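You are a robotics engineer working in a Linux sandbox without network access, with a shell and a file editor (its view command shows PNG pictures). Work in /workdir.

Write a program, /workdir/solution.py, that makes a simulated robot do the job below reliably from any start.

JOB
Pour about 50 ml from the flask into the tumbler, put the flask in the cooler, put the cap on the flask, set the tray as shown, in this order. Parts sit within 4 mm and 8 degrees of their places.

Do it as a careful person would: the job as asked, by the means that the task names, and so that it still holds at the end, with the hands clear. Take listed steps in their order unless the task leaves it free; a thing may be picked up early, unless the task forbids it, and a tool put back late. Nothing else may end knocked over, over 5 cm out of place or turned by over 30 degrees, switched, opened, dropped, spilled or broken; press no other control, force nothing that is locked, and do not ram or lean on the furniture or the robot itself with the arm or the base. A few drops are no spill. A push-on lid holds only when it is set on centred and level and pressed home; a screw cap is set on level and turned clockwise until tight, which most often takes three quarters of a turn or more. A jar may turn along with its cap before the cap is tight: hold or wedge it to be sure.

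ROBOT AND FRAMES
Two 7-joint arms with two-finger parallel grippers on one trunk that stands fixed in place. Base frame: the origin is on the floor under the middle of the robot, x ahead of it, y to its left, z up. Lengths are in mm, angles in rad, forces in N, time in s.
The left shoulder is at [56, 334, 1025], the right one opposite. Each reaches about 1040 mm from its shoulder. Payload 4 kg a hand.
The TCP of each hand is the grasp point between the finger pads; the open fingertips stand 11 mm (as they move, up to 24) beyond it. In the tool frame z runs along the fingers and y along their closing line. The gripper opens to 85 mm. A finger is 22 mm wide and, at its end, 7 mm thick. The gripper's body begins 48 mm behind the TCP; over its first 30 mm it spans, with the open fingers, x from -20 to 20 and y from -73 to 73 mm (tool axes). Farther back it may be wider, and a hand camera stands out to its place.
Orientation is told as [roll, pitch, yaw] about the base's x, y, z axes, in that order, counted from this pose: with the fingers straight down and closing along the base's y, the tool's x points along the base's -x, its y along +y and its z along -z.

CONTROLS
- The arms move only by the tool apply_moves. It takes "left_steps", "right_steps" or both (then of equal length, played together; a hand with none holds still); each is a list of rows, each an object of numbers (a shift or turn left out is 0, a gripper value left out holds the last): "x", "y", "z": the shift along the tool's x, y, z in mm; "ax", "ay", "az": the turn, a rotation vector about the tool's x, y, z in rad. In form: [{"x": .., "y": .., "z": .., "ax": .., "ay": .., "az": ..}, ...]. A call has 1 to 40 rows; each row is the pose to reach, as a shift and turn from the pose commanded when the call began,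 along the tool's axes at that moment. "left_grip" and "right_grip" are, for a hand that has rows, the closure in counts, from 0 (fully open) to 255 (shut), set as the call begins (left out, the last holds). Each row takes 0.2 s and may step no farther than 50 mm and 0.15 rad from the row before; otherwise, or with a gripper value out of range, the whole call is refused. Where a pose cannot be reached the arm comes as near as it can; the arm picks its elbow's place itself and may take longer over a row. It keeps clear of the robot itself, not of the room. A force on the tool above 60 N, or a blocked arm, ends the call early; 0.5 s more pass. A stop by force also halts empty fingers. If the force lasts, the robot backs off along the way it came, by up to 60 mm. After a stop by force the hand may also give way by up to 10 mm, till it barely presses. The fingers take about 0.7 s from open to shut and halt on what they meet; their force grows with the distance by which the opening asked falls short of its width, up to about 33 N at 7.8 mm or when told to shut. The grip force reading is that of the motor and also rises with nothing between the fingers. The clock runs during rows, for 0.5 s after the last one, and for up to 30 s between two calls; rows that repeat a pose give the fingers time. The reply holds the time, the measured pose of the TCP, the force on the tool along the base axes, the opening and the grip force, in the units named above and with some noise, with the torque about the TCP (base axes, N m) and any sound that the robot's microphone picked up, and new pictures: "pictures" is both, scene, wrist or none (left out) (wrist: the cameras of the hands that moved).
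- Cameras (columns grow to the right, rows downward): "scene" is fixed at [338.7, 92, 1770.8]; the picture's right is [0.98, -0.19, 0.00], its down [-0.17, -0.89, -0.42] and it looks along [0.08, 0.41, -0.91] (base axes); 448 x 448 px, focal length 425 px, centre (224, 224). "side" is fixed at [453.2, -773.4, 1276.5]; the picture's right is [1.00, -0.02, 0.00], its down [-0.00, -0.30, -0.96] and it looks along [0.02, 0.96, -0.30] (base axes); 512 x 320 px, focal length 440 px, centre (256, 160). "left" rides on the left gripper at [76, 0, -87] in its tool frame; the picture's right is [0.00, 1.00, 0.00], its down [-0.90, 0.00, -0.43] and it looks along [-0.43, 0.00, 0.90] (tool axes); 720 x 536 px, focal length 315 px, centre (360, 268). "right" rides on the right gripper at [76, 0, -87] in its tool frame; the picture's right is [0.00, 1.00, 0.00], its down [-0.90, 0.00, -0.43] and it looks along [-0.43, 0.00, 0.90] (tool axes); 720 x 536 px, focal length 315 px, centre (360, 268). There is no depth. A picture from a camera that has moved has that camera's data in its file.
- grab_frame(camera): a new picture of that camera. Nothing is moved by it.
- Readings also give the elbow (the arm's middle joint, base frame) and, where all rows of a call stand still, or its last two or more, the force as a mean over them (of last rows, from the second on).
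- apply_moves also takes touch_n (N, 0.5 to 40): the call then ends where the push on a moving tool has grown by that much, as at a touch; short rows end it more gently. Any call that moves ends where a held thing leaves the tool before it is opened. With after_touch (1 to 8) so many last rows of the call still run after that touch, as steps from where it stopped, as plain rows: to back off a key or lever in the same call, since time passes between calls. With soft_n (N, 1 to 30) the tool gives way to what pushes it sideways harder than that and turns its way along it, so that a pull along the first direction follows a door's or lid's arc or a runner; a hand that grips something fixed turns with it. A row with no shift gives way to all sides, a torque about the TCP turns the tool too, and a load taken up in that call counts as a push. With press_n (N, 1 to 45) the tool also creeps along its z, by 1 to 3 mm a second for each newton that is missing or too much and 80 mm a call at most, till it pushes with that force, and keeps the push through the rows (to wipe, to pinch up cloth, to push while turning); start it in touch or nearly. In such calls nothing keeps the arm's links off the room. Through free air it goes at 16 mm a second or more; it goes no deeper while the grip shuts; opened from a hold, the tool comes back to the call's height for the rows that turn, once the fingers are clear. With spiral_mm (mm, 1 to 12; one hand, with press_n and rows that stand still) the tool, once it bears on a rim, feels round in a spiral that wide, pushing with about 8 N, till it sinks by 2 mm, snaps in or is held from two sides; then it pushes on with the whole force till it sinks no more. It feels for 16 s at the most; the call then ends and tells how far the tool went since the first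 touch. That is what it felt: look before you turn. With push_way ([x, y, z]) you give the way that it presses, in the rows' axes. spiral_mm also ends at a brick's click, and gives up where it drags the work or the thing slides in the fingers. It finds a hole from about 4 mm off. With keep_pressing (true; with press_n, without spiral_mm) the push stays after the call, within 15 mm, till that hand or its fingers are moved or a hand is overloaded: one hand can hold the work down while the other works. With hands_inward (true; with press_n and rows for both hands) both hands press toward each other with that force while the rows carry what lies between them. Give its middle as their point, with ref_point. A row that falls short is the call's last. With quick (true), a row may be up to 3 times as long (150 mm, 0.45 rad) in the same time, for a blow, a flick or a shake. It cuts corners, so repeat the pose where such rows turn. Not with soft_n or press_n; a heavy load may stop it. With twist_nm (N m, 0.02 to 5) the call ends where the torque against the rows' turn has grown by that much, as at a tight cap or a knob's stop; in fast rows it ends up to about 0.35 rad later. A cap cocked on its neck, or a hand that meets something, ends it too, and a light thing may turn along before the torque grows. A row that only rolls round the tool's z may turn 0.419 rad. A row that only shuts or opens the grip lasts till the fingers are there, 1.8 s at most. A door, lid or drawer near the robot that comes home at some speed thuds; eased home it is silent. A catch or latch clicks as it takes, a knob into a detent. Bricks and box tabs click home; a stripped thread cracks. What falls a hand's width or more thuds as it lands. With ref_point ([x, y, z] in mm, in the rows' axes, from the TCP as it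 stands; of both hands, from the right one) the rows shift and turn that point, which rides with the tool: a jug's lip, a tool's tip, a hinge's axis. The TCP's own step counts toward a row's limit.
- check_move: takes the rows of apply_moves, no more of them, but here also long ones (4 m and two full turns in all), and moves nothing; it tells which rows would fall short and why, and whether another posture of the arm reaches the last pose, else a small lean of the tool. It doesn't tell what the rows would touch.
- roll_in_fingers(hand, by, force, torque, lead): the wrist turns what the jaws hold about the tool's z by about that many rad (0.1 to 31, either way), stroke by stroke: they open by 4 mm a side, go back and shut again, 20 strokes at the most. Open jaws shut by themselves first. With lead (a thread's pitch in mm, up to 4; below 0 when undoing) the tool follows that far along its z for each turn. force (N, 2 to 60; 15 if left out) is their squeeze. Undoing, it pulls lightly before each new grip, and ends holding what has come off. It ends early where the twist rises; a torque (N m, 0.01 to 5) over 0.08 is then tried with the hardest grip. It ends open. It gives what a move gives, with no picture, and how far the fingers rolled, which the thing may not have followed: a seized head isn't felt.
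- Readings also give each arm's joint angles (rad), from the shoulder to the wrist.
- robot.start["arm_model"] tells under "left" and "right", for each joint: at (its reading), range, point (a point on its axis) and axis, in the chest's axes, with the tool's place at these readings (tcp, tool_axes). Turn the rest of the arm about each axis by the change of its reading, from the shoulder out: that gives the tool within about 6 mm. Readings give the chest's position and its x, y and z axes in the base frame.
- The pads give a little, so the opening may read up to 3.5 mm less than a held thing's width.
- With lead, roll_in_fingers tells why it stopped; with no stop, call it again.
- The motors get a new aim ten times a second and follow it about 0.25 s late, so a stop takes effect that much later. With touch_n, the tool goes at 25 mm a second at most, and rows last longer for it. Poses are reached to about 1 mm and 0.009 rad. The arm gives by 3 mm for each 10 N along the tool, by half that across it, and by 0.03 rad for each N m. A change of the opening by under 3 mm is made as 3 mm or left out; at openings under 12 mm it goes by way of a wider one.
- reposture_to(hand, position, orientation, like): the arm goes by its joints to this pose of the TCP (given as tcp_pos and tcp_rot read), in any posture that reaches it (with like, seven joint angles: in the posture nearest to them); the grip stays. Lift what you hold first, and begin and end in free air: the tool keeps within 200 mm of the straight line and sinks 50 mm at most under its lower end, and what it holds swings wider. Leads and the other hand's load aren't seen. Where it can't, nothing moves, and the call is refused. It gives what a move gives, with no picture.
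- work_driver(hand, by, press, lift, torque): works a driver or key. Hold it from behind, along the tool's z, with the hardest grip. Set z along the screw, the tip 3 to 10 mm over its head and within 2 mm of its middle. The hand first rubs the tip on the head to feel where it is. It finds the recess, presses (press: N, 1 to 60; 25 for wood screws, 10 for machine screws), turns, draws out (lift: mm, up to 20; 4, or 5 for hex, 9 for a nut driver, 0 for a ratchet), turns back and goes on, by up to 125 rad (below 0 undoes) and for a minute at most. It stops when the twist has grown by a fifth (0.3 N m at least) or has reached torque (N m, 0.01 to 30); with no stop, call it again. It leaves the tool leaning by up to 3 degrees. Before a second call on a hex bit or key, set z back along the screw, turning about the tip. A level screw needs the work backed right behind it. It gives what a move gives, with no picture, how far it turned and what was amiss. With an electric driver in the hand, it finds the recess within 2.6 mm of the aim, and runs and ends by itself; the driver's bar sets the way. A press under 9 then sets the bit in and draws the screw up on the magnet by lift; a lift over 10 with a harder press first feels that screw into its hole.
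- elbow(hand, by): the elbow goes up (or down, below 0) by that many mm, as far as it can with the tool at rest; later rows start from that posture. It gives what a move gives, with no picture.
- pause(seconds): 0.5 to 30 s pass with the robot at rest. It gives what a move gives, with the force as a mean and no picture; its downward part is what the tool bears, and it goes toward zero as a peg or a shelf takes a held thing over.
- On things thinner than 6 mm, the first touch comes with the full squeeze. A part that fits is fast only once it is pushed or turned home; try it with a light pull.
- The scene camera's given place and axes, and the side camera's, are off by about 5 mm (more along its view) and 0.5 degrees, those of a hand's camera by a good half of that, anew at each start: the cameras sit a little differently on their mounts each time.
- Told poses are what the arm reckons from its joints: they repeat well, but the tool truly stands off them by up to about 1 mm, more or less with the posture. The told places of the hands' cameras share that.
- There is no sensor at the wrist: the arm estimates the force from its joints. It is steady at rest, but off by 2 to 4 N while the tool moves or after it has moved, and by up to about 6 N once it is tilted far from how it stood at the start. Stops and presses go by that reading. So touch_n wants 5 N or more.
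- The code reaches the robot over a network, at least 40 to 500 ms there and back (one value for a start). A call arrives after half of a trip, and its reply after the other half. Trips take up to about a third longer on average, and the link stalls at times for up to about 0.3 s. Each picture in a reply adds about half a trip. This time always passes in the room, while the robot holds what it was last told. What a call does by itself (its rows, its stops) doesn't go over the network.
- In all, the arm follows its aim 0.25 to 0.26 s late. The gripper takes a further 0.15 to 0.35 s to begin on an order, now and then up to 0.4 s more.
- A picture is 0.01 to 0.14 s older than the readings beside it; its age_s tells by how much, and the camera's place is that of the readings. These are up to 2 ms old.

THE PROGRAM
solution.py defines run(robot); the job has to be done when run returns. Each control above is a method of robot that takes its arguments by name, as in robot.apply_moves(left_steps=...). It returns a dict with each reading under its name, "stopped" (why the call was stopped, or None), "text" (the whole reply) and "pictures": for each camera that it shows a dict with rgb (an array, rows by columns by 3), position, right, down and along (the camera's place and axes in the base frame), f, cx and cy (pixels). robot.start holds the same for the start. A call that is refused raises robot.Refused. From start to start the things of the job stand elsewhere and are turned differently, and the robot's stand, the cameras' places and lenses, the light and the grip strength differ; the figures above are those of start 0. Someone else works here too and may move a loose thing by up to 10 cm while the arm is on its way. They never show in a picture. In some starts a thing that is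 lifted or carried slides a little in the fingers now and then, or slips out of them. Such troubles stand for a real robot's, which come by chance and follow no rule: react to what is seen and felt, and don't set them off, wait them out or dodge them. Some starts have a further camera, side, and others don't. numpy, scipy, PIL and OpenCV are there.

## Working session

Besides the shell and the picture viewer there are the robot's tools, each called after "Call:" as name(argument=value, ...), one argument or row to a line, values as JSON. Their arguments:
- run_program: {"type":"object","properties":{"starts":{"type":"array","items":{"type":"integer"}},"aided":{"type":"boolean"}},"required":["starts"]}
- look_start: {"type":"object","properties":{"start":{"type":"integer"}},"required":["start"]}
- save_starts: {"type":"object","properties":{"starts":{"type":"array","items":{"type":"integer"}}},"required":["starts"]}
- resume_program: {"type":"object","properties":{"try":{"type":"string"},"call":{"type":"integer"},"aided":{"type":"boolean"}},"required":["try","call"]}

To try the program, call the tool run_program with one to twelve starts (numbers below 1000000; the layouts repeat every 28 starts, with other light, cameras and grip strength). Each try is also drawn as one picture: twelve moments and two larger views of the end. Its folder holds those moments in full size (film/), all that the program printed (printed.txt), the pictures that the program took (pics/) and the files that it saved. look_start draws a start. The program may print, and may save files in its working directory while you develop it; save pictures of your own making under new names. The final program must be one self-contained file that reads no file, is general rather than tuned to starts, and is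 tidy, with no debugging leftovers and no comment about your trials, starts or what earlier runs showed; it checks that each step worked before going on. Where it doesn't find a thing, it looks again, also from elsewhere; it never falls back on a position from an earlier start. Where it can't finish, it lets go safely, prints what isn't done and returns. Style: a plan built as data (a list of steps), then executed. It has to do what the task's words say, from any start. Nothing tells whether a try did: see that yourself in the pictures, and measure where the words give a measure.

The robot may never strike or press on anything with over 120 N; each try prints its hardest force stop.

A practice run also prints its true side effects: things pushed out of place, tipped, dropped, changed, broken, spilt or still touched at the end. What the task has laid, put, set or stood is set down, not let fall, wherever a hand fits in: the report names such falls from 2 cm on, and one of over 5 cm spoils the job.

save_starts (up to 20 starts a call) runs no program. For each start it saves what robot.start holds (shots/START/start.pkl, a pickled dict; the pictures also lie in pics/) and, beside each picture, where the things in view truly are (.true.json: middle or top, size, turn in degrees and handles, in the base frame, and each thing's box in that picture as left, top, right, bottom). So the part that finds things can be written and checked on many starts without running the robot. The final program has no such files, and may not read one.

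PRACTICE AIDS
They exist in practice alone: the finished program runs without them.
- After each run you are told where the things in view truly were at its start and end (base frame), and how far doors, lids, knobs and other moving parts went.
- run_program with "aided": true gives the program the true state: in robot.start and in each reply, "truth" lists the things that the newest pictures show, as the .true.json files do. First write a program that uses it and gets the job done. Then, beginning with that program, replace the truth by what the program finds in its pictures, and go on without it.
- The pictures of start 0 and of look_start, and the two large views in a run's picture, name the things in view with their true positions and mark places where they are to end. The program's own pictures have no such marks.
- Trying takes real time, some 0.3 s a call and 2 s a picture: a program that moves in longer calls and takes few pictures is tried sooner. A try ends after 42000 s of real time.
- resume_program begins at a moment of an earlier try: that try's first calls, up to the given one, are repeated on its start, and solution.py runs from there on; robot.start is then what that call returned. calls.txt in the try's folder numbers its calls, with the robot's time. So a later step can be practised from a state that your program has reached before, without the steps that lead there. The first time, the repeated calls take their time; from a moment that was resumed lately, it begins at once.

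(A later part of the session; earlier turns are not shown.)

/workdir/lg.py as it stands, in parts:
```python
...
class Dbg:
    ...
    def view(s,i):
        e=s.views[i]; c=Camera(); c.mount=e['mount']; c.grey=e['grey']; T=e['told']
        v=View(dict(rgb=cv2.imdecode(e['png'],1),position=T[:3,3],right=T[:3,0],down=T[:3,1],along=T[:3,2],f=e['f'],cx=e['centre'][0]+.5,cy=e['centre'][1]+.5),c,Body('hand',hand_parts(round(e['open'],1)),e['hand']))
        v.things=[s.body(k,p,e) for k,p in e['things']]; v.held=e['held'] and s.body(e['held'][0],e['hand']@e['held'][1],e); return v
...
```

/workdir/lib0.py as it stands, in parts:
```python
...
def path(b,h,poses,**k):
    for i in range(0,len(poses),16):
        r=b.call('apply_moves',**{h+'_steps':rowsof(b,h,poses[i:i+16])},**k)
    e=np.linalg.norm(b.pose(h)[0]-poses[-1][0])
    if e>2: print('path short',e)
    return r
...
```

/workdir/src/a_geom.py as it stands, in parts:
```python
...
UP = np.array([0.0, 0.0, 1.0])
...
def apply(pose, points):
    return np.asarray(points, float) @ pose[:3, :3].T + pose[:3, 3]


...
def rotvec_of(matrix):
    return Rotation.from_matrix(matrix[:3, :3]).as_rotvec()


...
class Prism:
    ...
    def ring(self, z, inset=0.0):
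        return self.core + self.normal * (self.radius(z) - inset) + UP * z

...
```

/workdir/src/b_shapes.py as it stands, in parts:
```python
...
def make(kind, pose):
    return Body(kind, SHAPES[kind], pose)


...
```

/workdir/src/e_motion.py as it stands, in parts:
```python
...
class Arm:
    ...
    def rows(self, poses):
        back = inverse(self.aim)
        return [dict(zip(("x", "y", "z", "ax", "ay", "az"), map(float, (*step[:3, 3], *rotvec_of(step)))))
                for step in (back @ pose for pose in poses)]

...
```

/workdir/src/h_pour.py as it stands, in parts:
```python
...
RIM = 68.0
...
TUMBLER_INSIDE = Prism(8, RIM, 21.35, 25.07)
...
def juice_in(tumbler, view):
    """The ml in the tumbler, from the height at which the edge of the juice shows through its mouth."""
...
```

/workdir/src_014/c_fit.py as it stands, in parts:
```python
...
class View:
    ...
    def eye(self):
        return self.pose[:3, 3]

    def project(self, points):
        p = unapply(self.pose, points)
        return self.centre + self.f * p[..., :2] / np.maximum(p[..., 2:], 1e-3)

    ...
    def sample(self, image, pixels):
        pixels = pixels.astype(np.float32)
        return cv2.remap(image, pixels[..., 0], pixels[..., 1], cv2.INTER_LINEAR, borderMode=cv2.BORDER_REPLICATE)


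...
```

```bash
cd /workdir && cat src/g_job.py
```

```text
# ---------------------------------------------------------------- handling the things

class Put(NamedTuple):
    """A thing goes to `at` on the tray, on an earlier step's thing or on the table, past a rim that high, with that much play.

    One that stands `proud` of its place when set in is then pressed home.
    """
    name: str
    kind: str
    on: str
    at: tuple
    rim: float
    play: float
    proud: float = 0.0


class Grip(NamedTuple):
    """How a kind of thing is held: its width, and how high above its foot the fingertips are.

    One that lies on its side is held by one of its pinches, each a height and a width.
    """
    width: float
    tip: float
    pinches: tuple = ()
    leans: tuple = (0.0, 0.2, 0.35, 0.5, 0.7, 0.9, 1.1)
    rolls: tuple = (0.0,)
    faces: int = 0


GRIPS = {"flask": Grip(50.0, 56.5, (), (0.785, 0.65, 0.92), faces=4), "cap": Grip(36.8, 4.0, ((11, 36.8),)),
         "saucer": Grip(57.4, 7.0, ((12, 57.4),)), "cup": Grip(53.5, 48.0), "tumbler": Grip(53.2, 48.0),
         "pot": Grip(57.0, 14.0, ((26, 57.0),)), "lid": Grip(17.2, 15.0, ((25, 17.2), (10, 57.2))),
         "picks": Grip(27.0, 20.0, ((30, 27.0),)), "stirrer": Grip(12.2, 87.0, ((97, 12.2), (72, 6.5), (55, 6.5))),
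         "handle": Grip(20.6, 154.0, ((165, 20.6),), (0.0, 0.2, 0.35), (-0.3, 0.3), 2)}
# Where a thing is tried while it lands on its seat's rim, in units of the seat's play.
PROBES = [side * radius * np.array([np.cos(a), np.sin(a), 0])
          for radius, count in ((0, 1), (1.1, 3), (0, 1), (2.2, 4), (3.4, 1), (0, 1))
          for a in np.arange(count) * np.pi / count for side in (1, -1)]
# How far a held thing may have slid down unseen.
SLIDE = 15.0


def headroom(body):
    """How far the hand has to back off from its grasp to be clear of the thing."""
    return body.height - GRIPS[body.kind].tip + 14


def fits(held, opening):
    """Whether shut fingers stand as far apart as they do on that thing."""
    return abs(opening - held.span + 1.5) < min(4, held.span / 2)


def headings(kind, pose):
    faces = GRIPS[kind].faces
    return yaw_of(pose) + np.pi / 2 + np.arange(faces or 24) * 2 * np.pi / (faces or 24)


def grasp_pose(kind, pose, heading, lean, roll):
    grip, base = GRIPS[kind], pose @ upright(0, 0, 0, -yaw_of(pose))
    if kind == "handle":
        hand = base @ hand_pose((0, 0, 165), heading, 0.0, roll) @ frame(rot=(0, lean, 0))
        return hand @ frame((0, 0, 165 - grip.tip - fingertip(grip.width)))
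    height = grip.tip + fingertip(grip.width) * np.cos(lean) + 11 * np.sin(lean)
    return base @ hand_pose((0, 0, height), heading, lean)


def grasps(body):
    """Yield (cost, width, poses of the hand) for the ways to hold a thing: from its top, or across it as it lies."""
    grip, tilt = GRIPS[body.kind], tilt_of(body.pose)
    for lean, roll in itertools.product(grip.leans, grip.rolls) if tilt < 1.0 else ():
        yield (1.2 * abs(lean - grip.leans[0]), grip.width,
               [grasp_pose(body.kind, body.pose, heading, lean, roll) for heading in headings(body.kind, body.pose)])
    axis = body.pose[:3, 1 if body.kind == "handle" else 2]
    for (height, width), inset, lean, roll, side in itertools.product(
            grip.pinches if tilt > 0.3 else (), (9, 6, 3.5, 2.2), np.arange(-5, 6) * 0.17, (0, 0.2, -0.2), (1, -1)):
        hand = hand_pose(apply(body.pose, (0, 0, height)), np.arctan2(*(side * axis)[1::-1]), lean)
        hand = turned(hand, axis * roll, hand[:3, 3]) @ frame((np.sign(lean) * (11 - inset), 0, inset - fingertip(width)))
        yield (9 - inset) / 6 + abs(roll) + abs(width - grip.width) / 10, width, [hand]


def gripped(body, hand, width):
    """The body in the tool frame, once the pads have centred it and lie flat on it."""
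    pose = inverse(hand) @ (upright(*body.pos, heading_of(hand)) if body.kind == "flask" else body.pose)
    pinch = apply(pose, (0, 0, GRIPS[body.kind].tip + 11))
    if body.kind == "handle":
        pose = turned(pose, np.cross(pose[:3, 1], unit(pose[:3, 1] * (1, 0, 1))), pinch)
    return Body(body.kind, body.parts, shifted(pose, (0, -pinch[1], 0)), width)


def seating_pose(held, place, heading):
    """The hand's pose, about that way round, that stands the held thing upright on the place."""
    yaw = heading - heading_of(inverse(held.pose))
    faces = GRIPS[held.kind].faces
    if faces:
        yaw = yaw_of(place) + np.round((yaw - yaw_of(place)) * faces / (2 * np.pi)) * 2 * np.pi / faces
    return upright(*place[:3, 3], yaw) @ inverse(held.pose)


def hidden_share(points, pose, bodies):
    """How much of the points the bodies hide from the hand's camera."""
    return np.any([body.hides(points, apply(pose, CAMERA), 2.0) for body in bodies], axis=0).mean()


class Handler(Scene):
    """Picking up, setting down and pressing home."""

    def ranked(self, arm, options, points, obstacles, sights):
        """Yield the options, each a list of poses, as (cost, poses): those with least strain, crowding and hiding first."""
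        waiting = sorted(((max(map(arm.strain, poses)) + 0.1 * abs(arm.twist(poses[0])), poses) for poses in options),
                         key=lambda option: option[0])
        costed = []
        for effort, poses in [option for option in waiting if option[0] < np.inf] + [(99.0, None)]:
            costed.sort(key=lambda option: option[0])
            while costed and costed[0][0] <= effort:
                yield costed.pop(0)
            if poses:
                shaft = [raised(poses[0], height) for height in range(50, 180, 25)]
                cost = effort + crowding(poses + shaft, points, obstacles) if clearance(poses, points, ()) > 0.5 else np.inf
                if cost < np.inf:
                    costed.append((cost + 2 * sum(hidden_share(sights, pose, obstacles) for pose in poses[:2]), poses))

    def cheapest(self, *arguments):
        return next(self.ranked(*arguments), (np.inf, None))

    def plan_seating(self, arm, held, step, *without):
        place = self.place(step)
        poses = (seating_pose(held, place, heading) for heading in headings(held.kind, place))
        return self.cheapest(arm, [[raised(pose, step.rim + 5), pose, raised(pose, step.rim + 35)] for pose in poses],
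                             arm.bulk(held.span + 8), self.obstacles(*without),
                             apply(raised(place, step.rim + 3), held.skin(20.0)))

    def plan_grasp(self, body, later_cost):
        """The arm, the width, the grasp and the pose above it that suit both the taking and what follows best, if any."""
        rise, best = headroom(body), (np.inf, None)
        for (cost, width, poses), arm in itertools.product(sorted(grasps(body), key=lambda way: way[0]), self.workers):
            if cost < best[0]:
                taking, poses = self.cheapest(arm, [[pose, raised(pose, rise), raised(pose, rise / 2)] for pose in poses],
                                              arm.bulk(width + 12), self.obstacles(body), apply(body.pose, body.skin(20.0)))
                cost += taking
            if cost < best[0]:
                best = min(best, (cost + later_cost(arm, gripped(body, poses[0], width)), (arm, width, *poses[:2])),
                           key=lambda option: option[0])
        return best[1]

    def check_hold(self, arm):
        if not fits(arm.held, arm.opening):
            raise Trouble(f"the {arm.held.kind} is not in the fingers")

    def watch(self, arm, over_tray=False):
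        """A picture, and by it where the held thing sits in the fingers now: as it was taken, or slid and turned."""
        self.check_hold(arm)
        view = arm.view()
        hand = view.hand.pose
        body = arm.held.at(hand @ arm.held.pose)
        if over_tray:
            self.refit_tray(view, body)
        pinch = apply(body.pose, (0, 0, min(GRIPS[body.kind].tip + 15, (GRIPS[body.kind].tip + body.height) / 2)))
        across = unit(np.cross(hand[:3, 1], body.pose[:3, 2]))
        axes = np.c_[across, np.cross(body.pose[:3, 2], across), body.pose[:3, 2]]
        if body.kind == "flask":
            body = track_flask(body, view, axes, pinch)
        else:
            sigma = arm.doubt * np.array([0.6, 0.4, 0.3, 0.006, 0.012, 0.006])
            steady, backing = fit(body.at(hand @ arm.taken), [view], sigma, (), axes, pinch, 2.0 * arm.doubt)
            slid, rival = fit(body, [view], (1.5, 0.5, 4, 0.012, 0.05, 0.012), (), axes, pinch, 9.0)
            body = slid if rival > max(0.35, backing + 0.12) else steady if backing > 0.3 else body
        arm.held.pose = inverse(hand) @ body.pose
        return view

    def take(self, kind, later_cost):
        """Pick up the loose thing of that kind that is nearest to the tray; gives the arm."""
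        for attempt in range(5):
            body, least = self.nearest(kind), 0.38 - 0.05 * attempt
            plan = self.plan_grasp(body, functools.partial(later_cost, body))
            if not plan:
                raise Trouble(f"no hand can get at the {kind}")
            (arm, width, grasp, above), planned = plan, body.pose
            self.go(arm, above, width + 12, [grasp])
            if not self.confirm(body, [arm.view()], 8.0, least):
                self.find_again(body)
            elif gap(planned, body.pose) < 4:
                grasp = body.pose @ inverse(planned) @ grasp
                arm.move(raised(grasp, above[2, 3] - grasp[2, 3]))
                if arm.move(grasp, 5.0, touch_n=8) and self.close_on(arm, body, width, least):
                    return arm
                arm.rise(above[2, 3] - arm.aim[2, 3])
        raise Trouble(f"the {kind} could not be grasped")

    def close_on(self, arm, body, width, least):
        """Grip the thing if it is still between the fingers, and lift it clear."""
        expected = body.pose
        if body.kind != "flask" and not (self.confirm(body, [arm.view()], least=least) and gap(expected, body.pose) < 3):
            return False
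        held = gripped(body, arm.pose, width)
        arm.grip(0.0)
        if not fits(held, arm.opening):
            arm.grip(width + 12)
            return False
        self.loose.remove(body)
        arm.held, arm.taken, arm.doubt = held, held.pose, 1.0 if stands(body) else 2.5
        self.source = body.pose if stands(body) else self.source
        low = clearance([raised(body.pose, 18)], body.skin(), self.things()) > 8
        arm.rise(18 if low else 45, 8.0)
        self.watch(arm)
        return True

    def place(self, step):
        base = {"tray": self.tray, "table": self.table, **self.seated}[step.on]
        return upright(*base.pos, yaw_of(base.pose)) @ upright(*step.at)

    def standing_off(self, arm, step):
        """How far the held thing's foot is above its place."""
        return apply(arm.pose, arm.held.pos)[2] - self.place(step)[2, 3]

    def seat(self, arm, step):
        """Lower the held thing into its seat; where it lands on the rim, look again and try a little aside."""
        poses = self.plan_seating(arm, arm.held, step)[1]
        if poses is None:
            raise Trouble(f"the {step.kind} cannot be brought to its place")
        heading = heading_of(poses[0])

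        def over(height, probe=(0, 0, 0)):
            aside = apply(upright(0, 0, 0, heading), probe) * step.play
            return raised(seating_pose(arm.held, shifted(self.place(step), aside), heading), height)

        self.go(arm, over(step.rim + SLIDE + 6), then=[over(0)])
        self.watch(arm, step.on != "table")
        arm.move(over(self.standing_off(arm, step)), 5.0)
        if not arm.move(over(step.rim + 4), 3.0, touch_n=6):
            arm.rise(5, 5.0)
        highest = step.rim
        for probe in PROBES:
            self.watch(arm, step.on != "table")
            arm.move(over(self.standing_off(arm, step), probe), 5.0)
            arm.heard = ""
            arm.move(over(-8.0, probe), 1.5, touch_n=6)
            height = self.standing_off(arm, step)
            if height > step.proud + 2 and not -4 < height - highest < 2:
                arm.move(over(-8.0, probe), 1.5, touch_n=11)
            self.watch(arm)
            height = self.standing_off(arm, step)
            highest = max(highest, height)
            if height < max(highest - step.rim + min(step.proud + 3, (step.proud + step.rim) / 2),
                            step.rim - 10 if step.rim > 25 else 0):
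                return
            arm.rise(max(highest - height, min(step.rim, SLIDE)) + 3, 5.0)
        raise Trouble(f"the {step.kind} does not go into its seat")

    def release(self, arm):
        """Let go and rise clear; gives the thing as it was left."""
        held, arm.held = arm.held, None
        body = held.at(arm.pose @ held.pose)
        arm.grip(held.span + 8)
        away = UP if abs(arm.aim[2, 1]) < 0.5 else -arm.aim[:3, 2]
        arm.move(shifted(arm.aim, away * headroom(body)))
        return body.at(upright(*body.pos, yaw_of(body.pose)))

    def fetch(self, step):
        """The arm that holds the step's thing, after picking it up if need be."""
        return self.holder() or self.take(step.kind, lambda body, arm, held: self.plan_seating(arm, held, step, body)[0])

    def put(self, step):
        if step.name not in self.seated:
            arm = self.fetch(step)
            self.seat(arm, step)
            body = self.release(arm)
            self.seated[step.name] = body.at(upright(*self.place(step)[:3, 3] + UP * step.proud, yaw_of(body.pose)))
        body = self.seated[step.name]
        arm = min(self.workers, key=lambda arm: gap(arm.pose, body.pose))
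        if step.proud:
            self.press(arm, step)
        view = arm.view()
        self.refit_tray(view)
        middle = UP * body.height / 2
        if not self.confirm(body, [view], least=0.3) or \
                np.linalg.norm(apply(body.pose, middle) - apply(self.place(step), middle)) > 3.5:
            self.loose.append(self.seated.pop(step.name))
            raise Trouble(f"the {step.kind} does not sit in its place")

    def set_aside(self, kind, pose):
        """Stand a thing of that kind at a pose off the tray."""
        at = inverse(self.table.pose) @ pose
        step = Put("", kind, "table", (*at[:3, 3], yaw_of(at)), 27 if kind in ("stirrer", "handle") else 6, 0.8)
        arm = self.fetch(step)
        self.seat(arm, step)
        self.loose.append(self.release(arm))

    def free_spots(self, body):
        """(cost, pose) for the spots on the table where the body would stand clear of the other things."""
        spots = [self.table.pose @ upright(x, y, 0) for x in range(-400, 401, 25) for y in range(-175, 131, 25)]
        rooms = [clearance([raised(spot, 3)], body.skin(), self.things(body), 40, False) for spot in spots]
        return [(1 - room / 40 + gap(spot, body.pose) / 1000, spot) for room, spot in zip(rooms, spots) if room > 15]

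    def press(self, arm, step):
        """Press the thing down with the tips of the shut fingers, harder each time, till it has been heard to snap."""
        body = self.seated[step.name]
        top = apply(body.pose, (0, 0, body.height))
        for lean in (0.0, 0.15, 0.3, 0.45, 0.6):
            tip = frame((10 if lean else 0, 0, -fingertip(0)))
            options = [[hand_pose(top + UP * height, heading, lean) @ tip for height in (0, 12)]
                       for heading in heading_of(arm.pose) + np.arange(24) * np.pi / 12]
            cost, poses = self.cheapest(arm, options, arm.bulk(0), self.obstacles(body), top[None])
            if cost < 0.7 + lean:
                break
        if poses is None:
            raise Trouble(f"the {step.kind} cannot be pressed")
        arm.grip(0.0)
        self.go(arm, poses[1], then=poses[:1])
        arm.move(raised(poses[0], -6), 2.0, touch_n=6)
        for force in (15, 25, 35, 45):
            arm.play([arm.aim] * 8, press_n=force, push_way=(-UP @ arm.aim[:3, :3]).tolist())
            if "snap" in arm.heard:
                break
        print('pressed', force, repr(arm.heard), round(arm.pose[2, 3] - poses[0][2, 3] + step.proud, 1))
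        arm.rise(force + 15, 10.0)
        arm.grip(60.0)
        body.pose[2, 3] = self.place(step)[2, 3]

    def recover(self, afresh):
        """After a trouble: find a thing that has left the fingers; to start afresh, stand a held one back."""
        arm = self.holder()
        if arm and not fits(arm.held, arm.opening):
            lost, arm.held = arm.held, None
            arm.rise(60)
            self.find_fallen(lost.kind, arm.pose[:3, 3])
        elif arm and afresh:
            self.set_aside(arm.held.kind, self.source)

    def withdraw(self):
        """Let go of what is held, back where it was or else on what lies below, and take the hands away."""
        with contextlib.suppress(Trouble):
            self.recover(True)
        for arm in self.arms:
            with contextlib.suppress(Trouble):
                if arm.held:
                    arm.move(raised(arm.aim, TABLE - 2 - apply(arm.aim, arm.held.pos)[2]), 5.0, touch_n=8)
                    self.loose.append(self.release(arm))
                if gap(arm.pose, arm.home) > 20:
                    self.rest(arm)
```

```bash
cd /workdir && cat src/h_pour.py src/z_plan.py; echo ------; cat t_dbg.py t_run.py t_drop.py
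```

```text
# ---------------------------------------------------------------- pouring

LIP = np.array([12.5, 0.0, 138.0])
RIM = 68.0
FLASK_INSIDE = [Prism(3, 90, 7.5, half=(16, 16)), Prism(90, 116, 25, 12.5), Prism(116, 138, 12.5)]
TUMBLER_INSIDE = Prism(8, RIM, 21.35, 25.07)
LOOKING = 0.25
AWKWARD = 1.6
TILTS = (LOOKING, 0.55, 0.9, 1.1, 1.3, 1.5, 1.68)


@functools.cache
def flask_cells():
    """Points that fill the flask, one for each 8 cubic millimetres."""
    grid = np.mgrid[-23.5:24:1, -23:24:2, 4:138:4].reshape(3, -1).T
    return grid[np.min([part.distance(grid) for part in FLASK_INSIDE], axis=0) <= 0]


def brimming_tilt(ml):
    """The tilt at which that much juice reaches the flask's lip."""
    tilts = np.linspace(1.8, 0.9, 46)
    kept = [((LIP - flask_cells()) @ (-np.sin(tilt), 0, np.cos(tilt)) > 0).sum() * 0.008 for tilt in tilts]
    return np.interp(ml, kept, tilts)


def head_for(ml):
    """How many ml must stand above the lip for that many to run over it, as over a weir, in one dip."""
    return 7.8 + (ml + np.sqrt(ml ** 2 + 110 * ml)) / 2


def juice_in(tumbler, view):
    """The ml in the tumbler, from the height at which the edge of the juice shows through its mouth."""
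    levels = np.arange(TUMBLER_INSIDE.z0, 56, 0.5)
    contrast = []
    for level in levels:
        edge, inner, outer = (apply(tumbler.pose, TUMBLER_INSIDE.ring(level, inset)) for inset in (0, 0.6, -0.6))
        mouth = edge + (view.eye - edge) * (RIM - level) / (view.eye[2] - edge[:, 2:])
        seen = np.linalg.norm((mouth - tumbler.pos)[:, :2], axis=1) < 23
        change = (view.sample(view.tones, view.project(outer)[None]) - view.sample(view.tones, view.project(inner)[None]))[0]
        contrast.append(np.tanh(change[seen, 0] - change[seen, 1]).sum() / (seen.sum() + 4))
    level = levels[np.argmax(contrast)]
    print('tumbler level', level, 'contrast %.2f' % max(contrast))
    area = np.pi * TUMBLER_INSIDE.radius((level + levels[0]) / 2) ** 2
    return area * (level - levels[0]) / 1000 if max(contrast) > 0.15 else 0.0


def pouring_pose(held, tumbler, heading, floor, tilt):
    """The hand's pose that tilts the flask toward the tumbler.

    Near upright the flask is high and well back, where the camera looks into the tumbler. Then its lip
    comes over the tumbler, as low as it can while its foot stays `floor` above the table.
    """
    floor = np.interp(tilt, (LOOKING, 1.1), (85, floor))
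    height = max(RIM + 9, floor + LIP[2] * np.cos(tilt) + (25 - LIP[0]) * np.sin(tilt))
    back = np.interp(tilt, (LOOKING, 0.9), (95, 5))
    lip = upright(*tumbler.pos, heading) @ frame((-back, 0, height), (0, tilt, 0))
    return lip @ frame(-LIP) @ inverse(held.pose)


class Job(Handler):
    """The handling, and the pouring."""

    def plan_pouring(self, arm, held, spot, *without):
        """The cost of the best way to pour into the tumbler at that pose, and the hand's poses at TILTS."""
        tumbler = make("tumbler", spot)
        options = [[pouring_pose(held, tumbler, heading, floor, tilt) for tilt in TILTS]
                   for heading in np.arange(24) * np.pi / 12 for floor in (22, 45)]
        return self.cheapest(arm, options, arm.bulk(50, held), self.obstacles(self.nearest("tumbler"), *without) + [tumbler],
                             tumbler.pos[None] + UP * RIM)

    def take_flask(self, step):
        """Pick up the flask; before that, stand the tumbler elsewhere if there is no good way to pour where it is."""
        def later_cost(flask, arm, held, most=np.inf):
            pouring = self.plan_pouring(arm, held, self.nearest("tumbler").pose, flask)[0]
            return self.plan_seating(arm, held, step.then, flask)[0] + pouring if pouring < most else np.inf

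        flask, tumbler = self.nearest("flask"), self.nearest("tumbler")
        if not self.plan_grasp(flask, functools.partial(later_cost, flask, most=AWKWARD)):
            arm = self.arm_for(flask.pos)
            _, width, poses = next(grasps(flask))
            held = gripped(flask, poses[0], width)
            _, spot = min([(0.0, tumbler.pose), *self.free_spots(tumbler)],
                          key=lambda option: option[0] + self.plan_pouring(arm, held, option[1], flask)[0])
            if spot is not tumbler.pose:
                self.set_aside("tumbler", spot)
        self.juice = self.gauge_flask()
        return self.take("flask", later_cost)

    def gauge_flask(self):
        """Measure from two sides how high the juice stands in the flask; gives its ml."""
        for _ in range(3):
            flask = self.nearest("flask")
            arm = self.arm_for(flask.pos)
            own = np.arctan2(*(flask.pos - arm.shoulder)[1::-1])
            views = [self.look(flask.pos + UP * 60, 250, own + turn, [arm], 1.0) for turn in (0.9, -0.9)]
            juice, backing = fit(make("juice", raised(flask.pose, self.level)), views, (5, 5, 8, 0, 0, 0.08),
                                 self.things(flask), reach=10.0)
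            print('level', self.level, juice.pos - flask.pos, backing)
            if backing > 0.33:
                self.level = juice.pos[2] - TABLE
                self.loose[self.loose.index(flask)] = filled_flask(raised(juice.pose, -self.level), self.level)
                return 2.16 * (self.level - FLASK_INSIDE[0].z0)
            self.find_again(flask)
        raise Trouble("the juice in the flask is not to be seen")

    def aim_flask(self, arm):
        """Bring the flask to where the tumbler is seen; gives the hand's pose for each tilt, and the ml in the tumbler."""
        for _ in range(4):
            tumbler = self.nearest("tumbler")
            planned, poses = tumbler.pose, self.plan_pouring(arm, arm.held, tumbler.pose)[1]
            if poses is None:
                raise Trouble("there is no room to pour")
            self.go(arm, poses[0], then=poses[1:])
            view = self.watch(arm)
            if not self.confirm(tumbler, [view], 8.0):
                self.find_again(tumbler)
            elif gap(planned, tumbler.pose) < 5:
                floor = round(apply(poses[3] @ arm.held.pose, (25, 0, 0))[2] - TABLE)
                heading = heading_of(poses[0] @ arm.held.pose @ frame(rot=(np.pi, 0, 0)))
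                return functools.partial(pouring_pose, arm.held, tumbler, heading, floor), juice_in(tumbler, view)
        raise Trouble("the tumbler is not to be seen")

    def dip(self, arm, pose_at, brimming, steepest):
        """Tilt the flask past the brim, hold it for two seconds, and raise it briskly."""
        ready = min(1.3, brimming - 0.1)
        reply = arm.follow([[pose_at(tilt) for tilt in np.linspace(LOOKING, ready, 14)[1:]]], 15.0, 0.06)
        if not reply["stopped"] and stride(arm.pose, pose_at(ready), 4, 0.03) < 1:
            tilts = [*np.linspace(ready, steepest, 11)[1:], *[steepest] * 10, *np.linspace(steepest, 1.0, 10)[1:]]
            arm.play([pose_at(tilt) for tilt in tilts])
            ready = 1.0
        self.check_hold(arm)
        arm.follow([[pose_at(tilt) for tilt in np.linspace(ready, LOOKING, 10)[1:]]], 15.0, 0.06)

    def pour(self, step):
        """Pour in dips, the first a little short of what is wanted, and measure the tumbler after each."""
        arm = self.holder() or self.take_flask(step)
        pose_at, poured = self.aim_flask(arm)
        for _ in range(5):
            print('poured %.1f of %.1f' % (poured, self.juice))
            if poured > step.ml - 5:
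                if poured > step.ml + 12:
                    print(f"{step.name}: {poured:.0f} ml have gone in")
                return
            kept = self.juice - head_for(step.ml - poured if poured else 0.85 * step.ml)
            self.dip(arm, pose_at, brimming_tilt(self.juice), brimming_tilt(kept))
            before, (pose_at, poured) = poured, self.aim_flask(arm)
            gone = max(0.0, poured - before)
            self.juice = min(self.juice + 20, kept + head_for(gone)) - gone
        raise Trouble(f"only {poured:.0f} ml have gone in")


# ---------------------------------------------------------------- the plan

class Pour(NamedTuple):
    """That many ml go from the flask into the tumbler; the flask stays in the hand for the step `then`."""
    name: str
    ml: float
    then: Put


COOLING = Put("flask in the cooler", "flask", "tray", (*SEATS["cooler"], FLOOR), 32, 2.5)
PLAN = [
    Pour("juice into the tumbler", 50.0, COOLING),
    COOLING,
    Put("cap on the flask", "cap", "flask in the cooler", (0, 0, 124.6), 14, 0.7, 3.5),
    Put("far saucer", "saucer", "tray", (*SEATS["far saucer"], FLOOR), 5, 1.1),
    Put("near saucer", "saucer", "tray", (*SEATS["near saucer"], FLOOR), 5, 1.1),
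    Put("cup on the far saucer", "cup", "far saucer", (0, 0, 12), 4, 2.0),
    Put("tumbler on the near saucer", "tumbler", "near saucer", (0, 0, 12), 4, 2.0),
    Put("plum pot", "pot", "tray", (*SEATS["pot"], FLOOR), 5, 1.2),
    Put("lid on the pot", "lid", "plum pot", (0, 0, 31.0), 5.5, 0.7, 3.0),
    Put("toothpick pot", "picks", "tray", (*SEATS["picks"], FLOOR), 12, 0.8),
    Put("far stirrer", "stirrer", "tray", (*SEATS["far tube"], FLOOR), 28, 0.7),
    Put("near stirrer", "stirrer", "tray", (*SEATS["near tube"], FLOOR), 28, 0.7),
    Put("handle", "handle", "tray", (0, 0, FLOOR), 18, 0.7, 3.5),
]
ACTIONS = {Pour: Job.pour, Put: Job.put}
ATTEMPTS = 5


def carry_out(job, step):
    """Do a step, starting it over from the state that a trouble has left."""
    for attempt in range(ATTEMPTS):
        try:
            if attempt:
                job.recover(afresh=attempt % 2 == 0)
            return ACTIONS[type(step)](job, step)
        except Trouble as trouble:
            if attempt == ATTEMPTS - 1:
                raise
            print(f"{step.name}: {trouble}; trying again")


def run(robot):
    job, left = Job(robot), list(PLAN)
    try:
        job.survey()
        while left:
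            carry_out(job, left[0])
            del left[0]
    except Trouble as trouble:
        print(f"Stopped: {trouble}. Not done: {', '.join(step.name for step in left)}.")
    job.withdraw()
------

import pickle,sys,traceback,time
np.set_printoptions(precision=1,suppress=True,linewidth=200)
LOG=[]; VIEWS=[]; JOB=[None]
_call=Arm.call
def call(self,control,**a):
    r=_call(self,control,**a)
    extra={k:v for k,v in r.items() if not k.startswith(('left','right','chest')) and k not in('text','pictures','truth','time_s') and v}
    tail=[l for l in r['text'].split('\n') if not l.startswith(('left','right','chest','time_s','truth'))]
    if control=='check_move': tail=[r['text']]
    LOG.append(dict(aim=self.aim.copy(),steps=a.get(self.name+'_steps'),n=len(LOG),arm=self.name,control=control,opt={k:v for k,v in a.items() if 'steps' not in k},rows=len(a.get(self.name+'_steps',())),t=r.get('time_s'),pose=self.pose,open=self.opening,force=self.state[self.name+'_wrist_force'],q=self.joints,extra=extra,tail=tail,truth=r.get('truth'),by=[f.name for f in traceback.extract_stack()[-6:-1]]))
    return r
Arm.call=call
_view=Arm.view
def view(self):
    v=_view(self); j=JOB[0]
    VIEWS.append(dict(n=len(LOG)-1,png=cv2.imencode('.png',v.rgb)[1],told=v.told.copy(),f=v.f,centre=v.centre,side=self.name,hand=v.hand.pose,open=self.opening,mount=self.camera.mount,grey=self.camera.grey,level=j.level,table=j.table and j.table.pose,
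      things=[(b.kind,b.pose.copy()) for b in j.things()],held=self.held and (self.held.kind,self.held.pose.copy()),by=[f.name for f in traceback.extract_stack()[-4:-1]]))
    v.n=len(VIEWS)-1
    return v
Arm.view=view
_fit=fit; FITS=[]
def fit(body,views,sigma,*a,**k):
    b,s=_fit(body,views,sigma,*a,**k)
    FITS.append(dict(kind=body.kind,views=[getattr(v,'n',-1) for v in views],before=body.pose.copy(),after=b.pose.copy(),s=s,sigma=sigma,by=traceback.extract_stack()[-2].name))
    return b,s
def save(): pickle.dump(dict(log=LOG,views=VIEWS,fits=FITS),open('dbg.pkl','wb'))
_run=run
_init=Job.__init__
def __init__(self,robot): _init(self,robot); JOB[0]=self
Job.__init__=__init__
_co=carry_out
def carry_out(job,step):
    n=len(LOG); _co(job,step); OUT.append('%s %d'%(step.name[:9],len(LOG)-n)+(' %.1f'%np.linalg.norm((job.seated[step.name].pos-job.place(step)[:3,3])[:2]) if step.name in job.seated else ''))
OUT=[]
def run(robot):
    try: _run(robot)
    finally: save(); print(' | '.join(OUT))

DROP=('cap','saucer','lid','picks','stirrer','handle')
_follow=Arm.follow; DROPPED=set(); STEP=[None]; RNG=[None]
def follow(self,legs,step=45.,swing=.13,ease=1,**o):
    if self.held and self.held.kind in DROP and traceback.extract_stack()[-2].name=='travel' and STEP[0] not in DROPPED:
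        DROPPED.add(STEP[0])
        RNG[0]=RNG[0] or np.random.default_rng(int(abs(self.aim[0,3])*1000))
        poses=[self.aim]
        for leg in legs: poses+=paced([poses[-1],*leg],step,swing,ease)+leg[-1:]
        poses=poses[1:]; k=min(int(RNG[0].integers(1,max(2,len(poses)-5))),30)
        self.play(poses[:k]); self.play(poses[k:k+3],self.opening+9); r=self.play([self.aim]*2,0.)
        return dict(r,stopped='drop %d'%len(LOG))
    return _follow(self,legs,step,swing,ease,**o)
Arm.follow=follow
_co2=carry_out
def carry_out(job,step):
    STEP[0]=step.name
    try: _co2(job,step)
    except Exception as e:
        print('FAILED',step.name,repr(e),len(LOG))
        if not isinstance(e,Trouble): traceback.print_exc(limit=-3)
        job.withdraw()
```

```bash
cd /workdir && grep -h "pressed" runs/01[2345]_*/printed.txt | sort | uniq -c | sort -rn | head -70; grep -H "poured" runs/015_*/printed.txt
```

```text
      4 pressed 15 'snap' -1.1
      3 pressed 25 'snap' 0.1
      2 pressed 25 'snap' 1.4
      2 pressed 25 'snap' 0.3
      2 pressed 25 'snap' 0.0
      2 pressed 25 'snap' -0.1
      2 pressed 15 'snap' 0.4
      2 pressed 15 'snap' 0.2
      2 pressed 15 'snap' -1.5
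      2 pressed 15 'snap' -1.4
      2 pressed 15 'snap' -1.3
      1 pressed 45 '' 4.8
      1 pressed 45 '' 3.8
      1 pressed 35 'snap' 0.6
      1 pressed 35 'snap' 0.2
      1 pressed 35 'snap' -1.1
      1 pressed 35 'snap' -0.1
      1 pressed 25 'snap' 0.9
      1 pressed 25 'snap' 0.6
      1 pressed 25 'snap' 0.4
      1 pressed 25 'snap' 0.2
      1 pressed 25 'snap' -0.3
      1 pressed 25 'snap' -0.2
      1 pressed 25 'snap' -0.0
      1 pressed 15 'snap' 1.0
      1 pressed 15 'snap' 0.5
      1 pressed 15 'snap' 0.3
      1 pressed 15 'snap' 0.0
      1 pressed 15 'snap' -1.6
      1 pressed 15 'snap' -1.0
      1 pressed 15 'snap' -0.8
      1 pressed 15 'snap' -0.6
      1 pressed 15 'snap' -0.2
      1 pressed 15 'snap' -0.1
runs/015_start31/printed.txt:poured 0.0 of 124.5
runs/015_start31/printed.txt:poured 45.1 of 82.3
runs/015_start35/printed.txt:poured 0.0 of 153.1
runs/015_start35/printed.txt:poured 51.0 of 101.3
runs/015_start5/printed.txt:poured 0.0 of 148.4
runs/015_start5/printed.txt:poured 36.8 of 105.2
runs/015_start5/printed.txt:poured 45.9 of 90.4
runs/015_start52/printed.txt:poured 0.0 of 105.8
runs/015_start52/printed.txt:poured 40.1 of 63.1
runs/015_start52/printed.txt:poured 47.6 of 52.0
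runs/015_start60/printed.txt:poured 0.0 of 130.2
runs/015_start60/printed.txt:poured 39.3 of 87.4
runs/015_start60/printed.txt:poured 51.0 of 77.1
runs/015_start69/printed.txt:poured 0.0 of 129.4
runs/015_start69/printed.txt:poured 42.6 of 86.9
runs/015_start69/printed.txt:poured 43.4 of 72.8
runs/015_start69/printed.txt:poured 58.0 of 69.7
```

```bash
cd /workdir && cat lg.py fe.py dr.py ed.py; cat rs.py
```

```text
from dev import *
import sys
np.set_printoptions(precision=1)
class Dbg:
    def __init__(s,r):
        s.r=r; d=L(f'runs/{r}/dbg.pkl'); s.log,s.views,s.fits=d['log'],d['views'],d['fits']
    def view(s,i):
        e=s.views[i]; c=Camera(); c.mount=e['mount']; c.grey=e['grey']; T=e['told']
        v=View(dict(rgb=cv2.imdecode(e['png'],1),position=T[:3,3],right=T[:3,0],down=T[:3,1],along=T[:3,2],f=e['f'],cx=e['centre'][0]+.5,cy=e['centre'][1]+.5),c,Body('hand',hand_parts(round(e['open'],1)),e['hand']))
        v.things=[s.body(k,p,e) for k,p in e['things']]; v.held=e['held'] and s.body(e['held'][0],e['hand']@e['held'][1],e); return v
    def body(s,k,p,e): return filled_flask(p,e['level']) if k=='flask' else make(k,p)
    def show(s,a,b):
        for e in s.log[a:b]:
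            by=[x for x in e['by'] if x not in('play','follow','call','view','<module>')][-2:]
            o=f"{e['n']} {e['arm'][0]} {'/'.join(by)} "
            if e['control']=='grab_frame':
                i=[k for k,v in enumerate(s.views) if v['n']==e['n']]; o+=f'view{i}'
                for f in s.fits:
                    if f['views']==i: d=inverse(f['before'])@f['after']; o+=f" {f['kind']} {f['s']:.2f} {f['after'][:3,3]-f['before'][:3,3]} {np.degrees(np.linalg.norm(rotvec_of(d))):.1f}d"
            else: o+=f"{e['control'] if e['control']!='apply_moves' else ''} {e['opt'] or ''} {e['pose'][:3,3]} w{e['open']} F{e['force']} {e['extra'] or ''}"
            print(o)
    def pics(s,idx,cols=3,sc=.9,crop=None,over=True):
        ims=[]
        for i in idx:
            v=s.view(i); F=[f for f in s.fits if f['views']==[i]]
            B=[s.body(f['kind'],f['after'],s.views[i]) for f in F if f['kind']!='tray'][-1:] if over else []
            im=overlay(v,B,[t for t in v.things if not B or gap(t.pose,B[0].pose)>9],sc=sc,crop=crop,flip=True); cv2.putText(im,str(i),(5,20),0,.7,(255,255,0),2); ims.append(im)
        grid(ims,cols)
if __name__=='__main__':
    D=Dbg(sys.argv[1]); a=list(map(int,sys.argv[2:]))
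    for x,y in zip(a[::2],a[1::2]): D.show(x,y)
from dr import *
import dev,time,multiprocessing as mp
cv2.setNumThreads(1)
def job(a):
    run,k=a; D,E=CACHE[run]; e=E[k]; T=e['truth']; o=f"{run[4:]} {e['kind']} v{e['views'][0]} true tilt {T and T['tilt']}:"
    N=len(e['views'])//2
    for st,idx in enumerate((e['views'][:N],e['views'])):
        V=[D.view(i) for i in idx]; t=time.time()
        spot=e['lost'][:3,3] if st==0 or not T else np.array(T['centre'])
        b=fallen(e['kind'],V,spot,V[0].things)
        o+=(' none' if b is None else ' err %.0f tilt %.0f s%.2f'%(np.linalg.norm(b.middle-T['centre']) if T else -1,np.degrees(tilt_of(b.pose)),dev.SCORE[0]))+' (%.0fs) |'%(time.time()-t)
    return o
runs=[a for a in sys.argv[1:] if a[0]=='0']; kinds=[a for a in sys.argv[1:] if a in NAME]; dev.DEBUG='-v' in sys.argv
CACHE={r:events(r) for r in runs}
J=[(r,k) for r in runs for k,e in enumerate(CACHE[r][1]) if not kinds or e['kind'] in kinds]
J.sort(key=lambda a:CACHE[a[0]][1][a[1]]['kind'])
for o in (map(job,J) if dev.DEBUG else mp.Pool(2).imap(job,J)): print(o,flush=True)
"""collect the groups of three views taken after drops, with truth"""
from lg import *
NAME={'cap':'cap','saucer':'wooden saucer','lid':'wooden pot lid','picks':'toothpick pot','stirrer':'drink stirrer','handle':'carrying handle','pot':'smoked plum pot','cup':'blue tea cup'}
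def events(run):
    D=Dbg(run); out=[]
    for i,v in enumerate(D.views[:-1]):
        w=D.views[i+1]
        if v['held'] and not w['held'] and 'look_round' in w['by']:
            kind=v['held'][0]; j=i+1
            while j<len(D.views) and 'look_round' in D.views[j]['by'] and j<i+7: j+=1
            known=[apply(p,(0,0,make(k,p).skin()[:,2].max()/2)) for k,p in w['things'] if k==kind]; T=None
            for k in range(i+1,j):
                for t in D.log[D.views[k]['n']]['truth'] or ():
                    if t['name']==NAME.get(kind) and all(np.linalg.norm(t['centre']-q)>8 for q in known): T=t
            e=D.log[w['n']]; hand=[x for x in D.log[:w['n']] if 'recover' in x['by']][-1] if any('recover' in x['by'] for x in D.log[:w['n']]) else e
            lost=[x for x in D.log[v['n']:w['n']] if x['control']=='apply_moves' and x['open']<1][0]
            out.append(dict(run=run,kind=kind,views=list(range(i+1,j)),truth=T,lost=lost['pose'],held=v['held'][1]))
    return D,out
if __name__=='__main__':
    for run in sys.argv[1:]:
        D,E=events(run)
        for e in E:
            T=e['truth']; foot=apply(e['lost'],e['held'][:3,3]); tray=D.views[e['views'][0]]['things'][0][1]
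            print(run[4:],e['kind'],e['views'][0],len(e['views']),'from %.0f'%(foot[2]-TABLE),T and (T['centre'],'tilt',T['tilt'],'off %.0f'%np.linalg.norm((T['centre']-foot)[:2]),'tray',unapply(tray,T['centre'])[:2].round().tolist()))
def sub(f,a,b,n=1):
    f='/workdir/src/'+f if '/' not in f and f[1]=='_' and f[0] in 'abcdefghiz' else f
    s=open(f).read(); assert s.count(a)>=1,(f,a); open(f,'w').write(s.replace(a,b,n))
def between(f,a,b,new):
    f='/workdir/src/'+f
    s=open(f).read(); i=s.index(a); j=s.index(b,i) if b else len(s); open(f,'w').write(s[:i]+new+s[j:])
from fake import *
from lg import Dbg
def restore(run,n):
    D=Dbg(run); r,j=setup(int(run.split('start')[1])%28); v=[v for v in D.views if v['n']<=n][-1]
    B=[D.body(k,p,v) for k,p in v['things']]; j.tray,j.leaflet=B[:2]; j.loose=[b for b in B[2:] if max(np.abs(unapply(j.tray.pose,b.pos)[:2])/(145,90))>1]
    j.seated={s.name:b for s,b in zip(PLAN[1:],[b for b in B[2:] if b not in j.loose])}
    if v.get('table') is not None: j.table=make('table',v['table']); j.room=make('neighbours',v['table'])
    for a in j.arms:
        E=[e for e in D.log[:n+1] if e['arm']==a.name]
        if E: r.P[a.name]=E[-1]['pose']; r.w[a.name]=E[-1]['open']
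        a.state.update(r.rep()); a.aim=a.pose
        if v['held'] and v['side']==a.name: a.held=D.body(*v['held'],v); a.taken=a.held.pose; a.held.span=GRIPS[a.held.kind].width; a.doubt=1
    return r,j
```

```bash
cd /workdir && for s in 69 5 52 60; do echo == $s; grep -E "level|poured" runs/015_start$s/printed.txt; done; grep -H poured runs/01[234]_*/printed.txt | awk -F: '{a[$1]=a[$1] " |" $2} END{for(k in a) print k, a[k]}' | sort | sed 's/poured//g; s/printed.txt//; s/runs.//'
```

```text
== 69
level 63.88612667127097 [-0.8 -1.1 62.9] 0.6000155762381066
tumbler level 9.0 contrast 0.03
poured 0.0 of 129.4
tumbler level 35.5 contrast 0.57
poured 42.6 of 86.9
tumbler level 36.0 contrast 0.43
poured 43.4 of 72.8
tumbler level 44.5 contrast 0.54
poured 58.0 of 69.7
== 5
level 64.96691380014965 [ 1.8 -1.  71.7] 0.49884292795157553
tumbler level 9.0 contrast 0.02
poured 0.0 of 148.4
tumbler level 32.0 contrast 0.72
poured 36.8 of 105.2
tumbler level 37.5 contrast 0.59
poured 45.9 of 90.4
== 52
level 51.906834410787496 [ 2.  0. 52.] 0.49911941277696825
tumbler level 17.5 contrast 0.01
poured 0.0 of 105.8
tumbler level 34.0 contrast 0.42
poured 40.1 of 63.1
tumbler level 38.5 contrast 0.46
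poured 47.6 of 52.0
== 60
level 62.85568857685257 [-2.1 -0.4 63.3] 0.5081648268756126
tumbler level 21.0 contrast 0.01
poured 0.0 of 130.2
tumbler level 33.5 contrast 0.77
poured 39.3 of 87.4
tumbler level 40.5 contrast 0.61
poured 51.0 of 77.1
012_start28/  | 0.0 of 127.6 | 47.6 of 79.0
012_start30/  | 0.0 of 121.9 | 29.5 of 71.1 | 45.9 of 51.5
012_start31/  | 0.0 of 126.7 | 16.3 of 73.2 | 47.6 of 40.8
012_start35/  | 0.0 of 152.3 | 45.9 of 103.6
012_start37/  | 0.0 of 149.4 | 45.1 of 100.6
012_start42/  | 0.0 of 111.0 | 46.8 of 62.3
012_start48/  | 0.0 of 123.7 | 40.9 of 74.4 | 46.8 of 65.8
013_start30/  | 0.0 of 125.0 | 51.0 of 75.1
013_start31/  | 0.0 of 124.8 | 45.9 of 74.5
013_start35/  | 0.0 of 151.9 | 60.6 of 101.4
013_start37/  | 0.0 of 156.4 | 43.4 of 105.8 | 48.5 of 98.2
013_start63/  | 0.0 of 115.0 | 48.5 of 64.9
013_start66/  | 0.0 of 153.0 | 48.5 of 102.9
013_start71/  | 0.0 of 126.3 | 46.8 of 76.0
013_start73/  | 0.0 of 152.5 | 46.8 of 102.2
013_start74/  | 0.0 of 150.2 | 42.6 of 99.5 | 48.5 of 91.2
```

```bash
cd /workdir && python3 - <<'E'
from lg import *
D=Dbg('015_start69')
idx=[i for i,v in enumerate(D.views) if 'aim_flask' in v['by']]
print(idx)
for i in idx:
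    v=D.views[i]; e=D.log[v['n']]
    print(i,v['n'],v['held'][1][:3,3],np.degrees(rotvec_of(v['held'][1])),[ (t['name'],{k:t[k] for k in t if k not in('name','box')}) for t in e['truth'] if 'tumbler' in t['name'] or 'flask' in t['name']])
ims=[]
for i in idx:
    v=D.view(i); t=[b for b in v.things if b.kind=='tumbler'][0]
    c=v.project(t.pos+UP*50).astype(int)
    im=v.rgb[max(0,c[1]-70):c[1]+70,max(0,c[0]-70):c[0]+70]
    ims.append(cv2.resize(im,(420,420),interpolation=cv2.INTER_CUBIC))
cv2.imwrite('tmp/v.png',np.hstack(ims)[...,::-1])
E
```

```text
[14, 15, 16, 17]
14 66 [-55.9  -0.2  55.9] [-166.1   -0.   -68.7] [('flask', {'centre': [446.0, -475.0, 897.0], 'size': [50.0, 50.0, 138.0], 'yaw': -135.0, 'tilt': 15, 'foot_top_z': [824.0, 970.0]}), ('tumbler', {'centre': [534.0, -386.0, 774.0], 'size': [54.0, 53.0, 68.0], 'yaw': -80.0, 'tilt': 0, 'foot_top_z': [740.0, 808.0]})]
15 72 [-55.9  -0.2  55.9] [-166.1   -0.   -68.7] [('flask', {'centre': [471.0, -281.0, 897.0], 'size': [50.0, 50.0, 138.0], 'yaw': 120.0, 'tilt': 14, 'foot_top_z': [824.0, 970.0]}), ('tumbler', {'centre': [534.0, -386.0, 774.0], 'size': [54.0, 53.0, 68.0], 'yaw': -80.0, 'tilt': 0, 'foot_top_z': [740.0, 808.0]})]
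16 79 [-55.9  -0.2  55.9] [-166.1   -0.   -68.7] [('flask', {'centre': [446.0, -474.0, 897.0], 'size': [50.0, 50.0, 138.0], 'yaw': -135.0, 'tilt': 15, 'foot_top_z': [824.0, 970.0]}), ('tumbler', {'centre': [534.0, -386.0, 774.0], 'size': [54.0, 53.0, 68.0], 'yaw': -80.0, 'tilt': 0, 'foot_top_z': [740.0, 808.0]})]
17 86 [-55.9  -0.2  55.9] [-166.1   -0.   -68.7] [('flask', {'centre': [446.0, -475.0, 897.0], 'size': [50.0, 50.0, 138.0], 'yaw': -136.0, 'tilt': 15, 'foot_top_z': [824.0, 970.0]}), ('tumbler', {'centre': [534.0, -386.0, 774.0], 'size': [54.0, 53.0, 68.0], 'yaw': -80.0, 'tilt': 0, 'foot_top_z': [740.0, 808.0]})]
```

View /workdir/tmp/v.png

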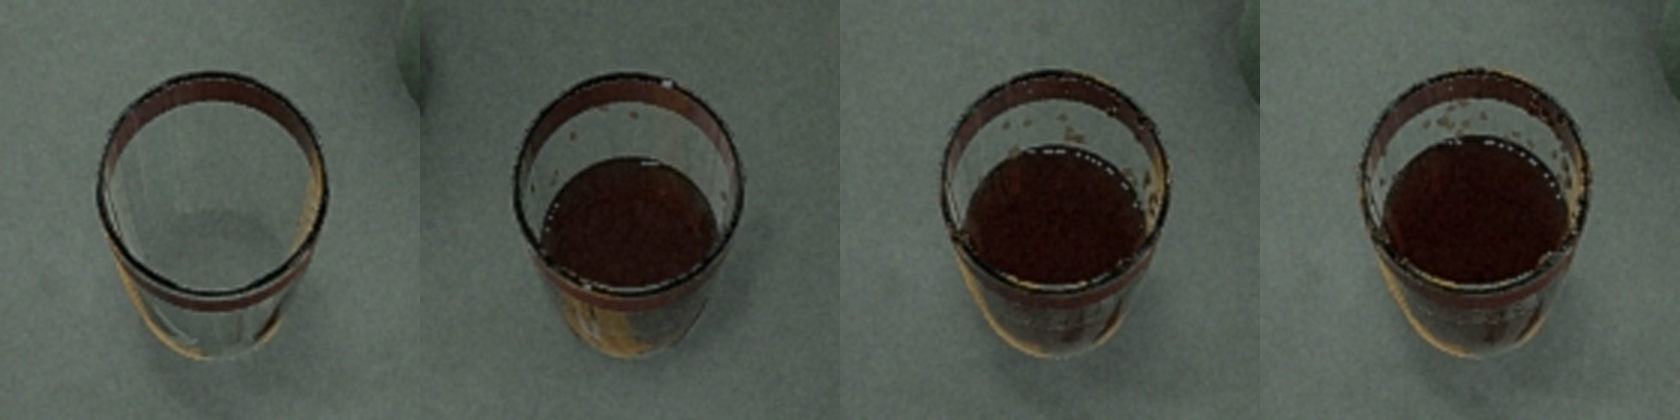

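```bash
cd /workdir && cat > jl.py <<'E'
from lg import *
import glob,dev,os,pickle
def collect():
    out=[]
    for r in sorted(glob.glob('runs/01[2-9]_*')+glob.glob('runs/0[2-9]*_*')):
        r=r[5:]
        if not os.path.exists(f'runs/{r}/dbg.pkl'): continue
        try: D=Dbg(r)
        except Exception as e: continue
        for i,v in enumerate(D.views):
            if 'aim_flask' in v['by'] and 'watch' in v['by']:
                F=[f for f in D.fits if f['views']==[i] and f['kind']=='tumbler']
                if F: out.append((r,i,D.view(i),make('tumbler',F[-1]['after']),F[-1]['s']))
    return out
def profile(t,v,opened):
    levels=np.arange(8,56,.5); P=[]
    sm=v.smooth
    if opened: sm=cv2.morphologyEx(sm,cv2.MORPH_OPEN,np.ones((opened,opened)))
    r,g,b=np.moveaxis(2*np.log(sm+.02),-1,0); im=(r+g+b)/3-(r-g)
    for level in levels:
        edge=apply(t.pose,TUMBLER_INSIDE.ring(level)); mouth=edge+(v.eye-edge)*(RIM-level)/(v.eye[2]-edge[:,2:])
        seen=np.linalg.norm((mouth-t.pos)[:,:2],axis=1)<23
        P.append(np.median(v.sample(im,v.project(edge[seen])[None])) if seen.any() else np.nan)
    return levels,np.array(P)
if __name__=='__main__':
    import io,contextlib
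    C=collect(); rows=[]
    for r,i,v,t,s in C:
        with contextlib.redirect_stdout(io.StringIO()) as f: ml=juice_in(t,v)
        L,P=profile(t,v,0); L,Q=profile(t,v,3)
        c=v.project(t.pos+UP*50).astype(int)
        im=cv2.resize(np.pad(v.rgb,((60,60),(60,60),(0,0)))[c[1]+10:c[1]+110,c[0]+10:c[0]+110],(200,200),interpolation=cv2.INTER_CUBIC)
        g=np.full((200,200,3),255,np.uint8); ref=v.camera.grey[0]-v.camera.grey[1]
        for Y,col in((P,(0,0,255)),(Q,(255,0,0))):
            pts=np.c_[(L-8)*4,60-(np.nan_to_num(Y-ref))*50].astype(np.int32); cv2.polylines(g,[pts],False,col,1)
        lv=float(f.getvalue().split()[2]); cv2.line(g,(int((lv-8)*4),0),(int((lv-8)*4),200),(0,150,0))
        cv2.putText(g,f'{r[:3]}_{r[9:]} {ml:.0f}',(2,15),0,.5,(0,0,0),1)
        if ml>0: rows.append(np.hstack([im,g]))
    print(len(rows)); rows+=[rows[0]*0]*(-len(rows)%5)
    cv2.imwrite('tmp/v.png',np.vstack([np.hstack(rows[k:k+5]) for k in range(0,len(rows),5)])[...,::-1])
E
python3 jl.py
```

```text
32
```

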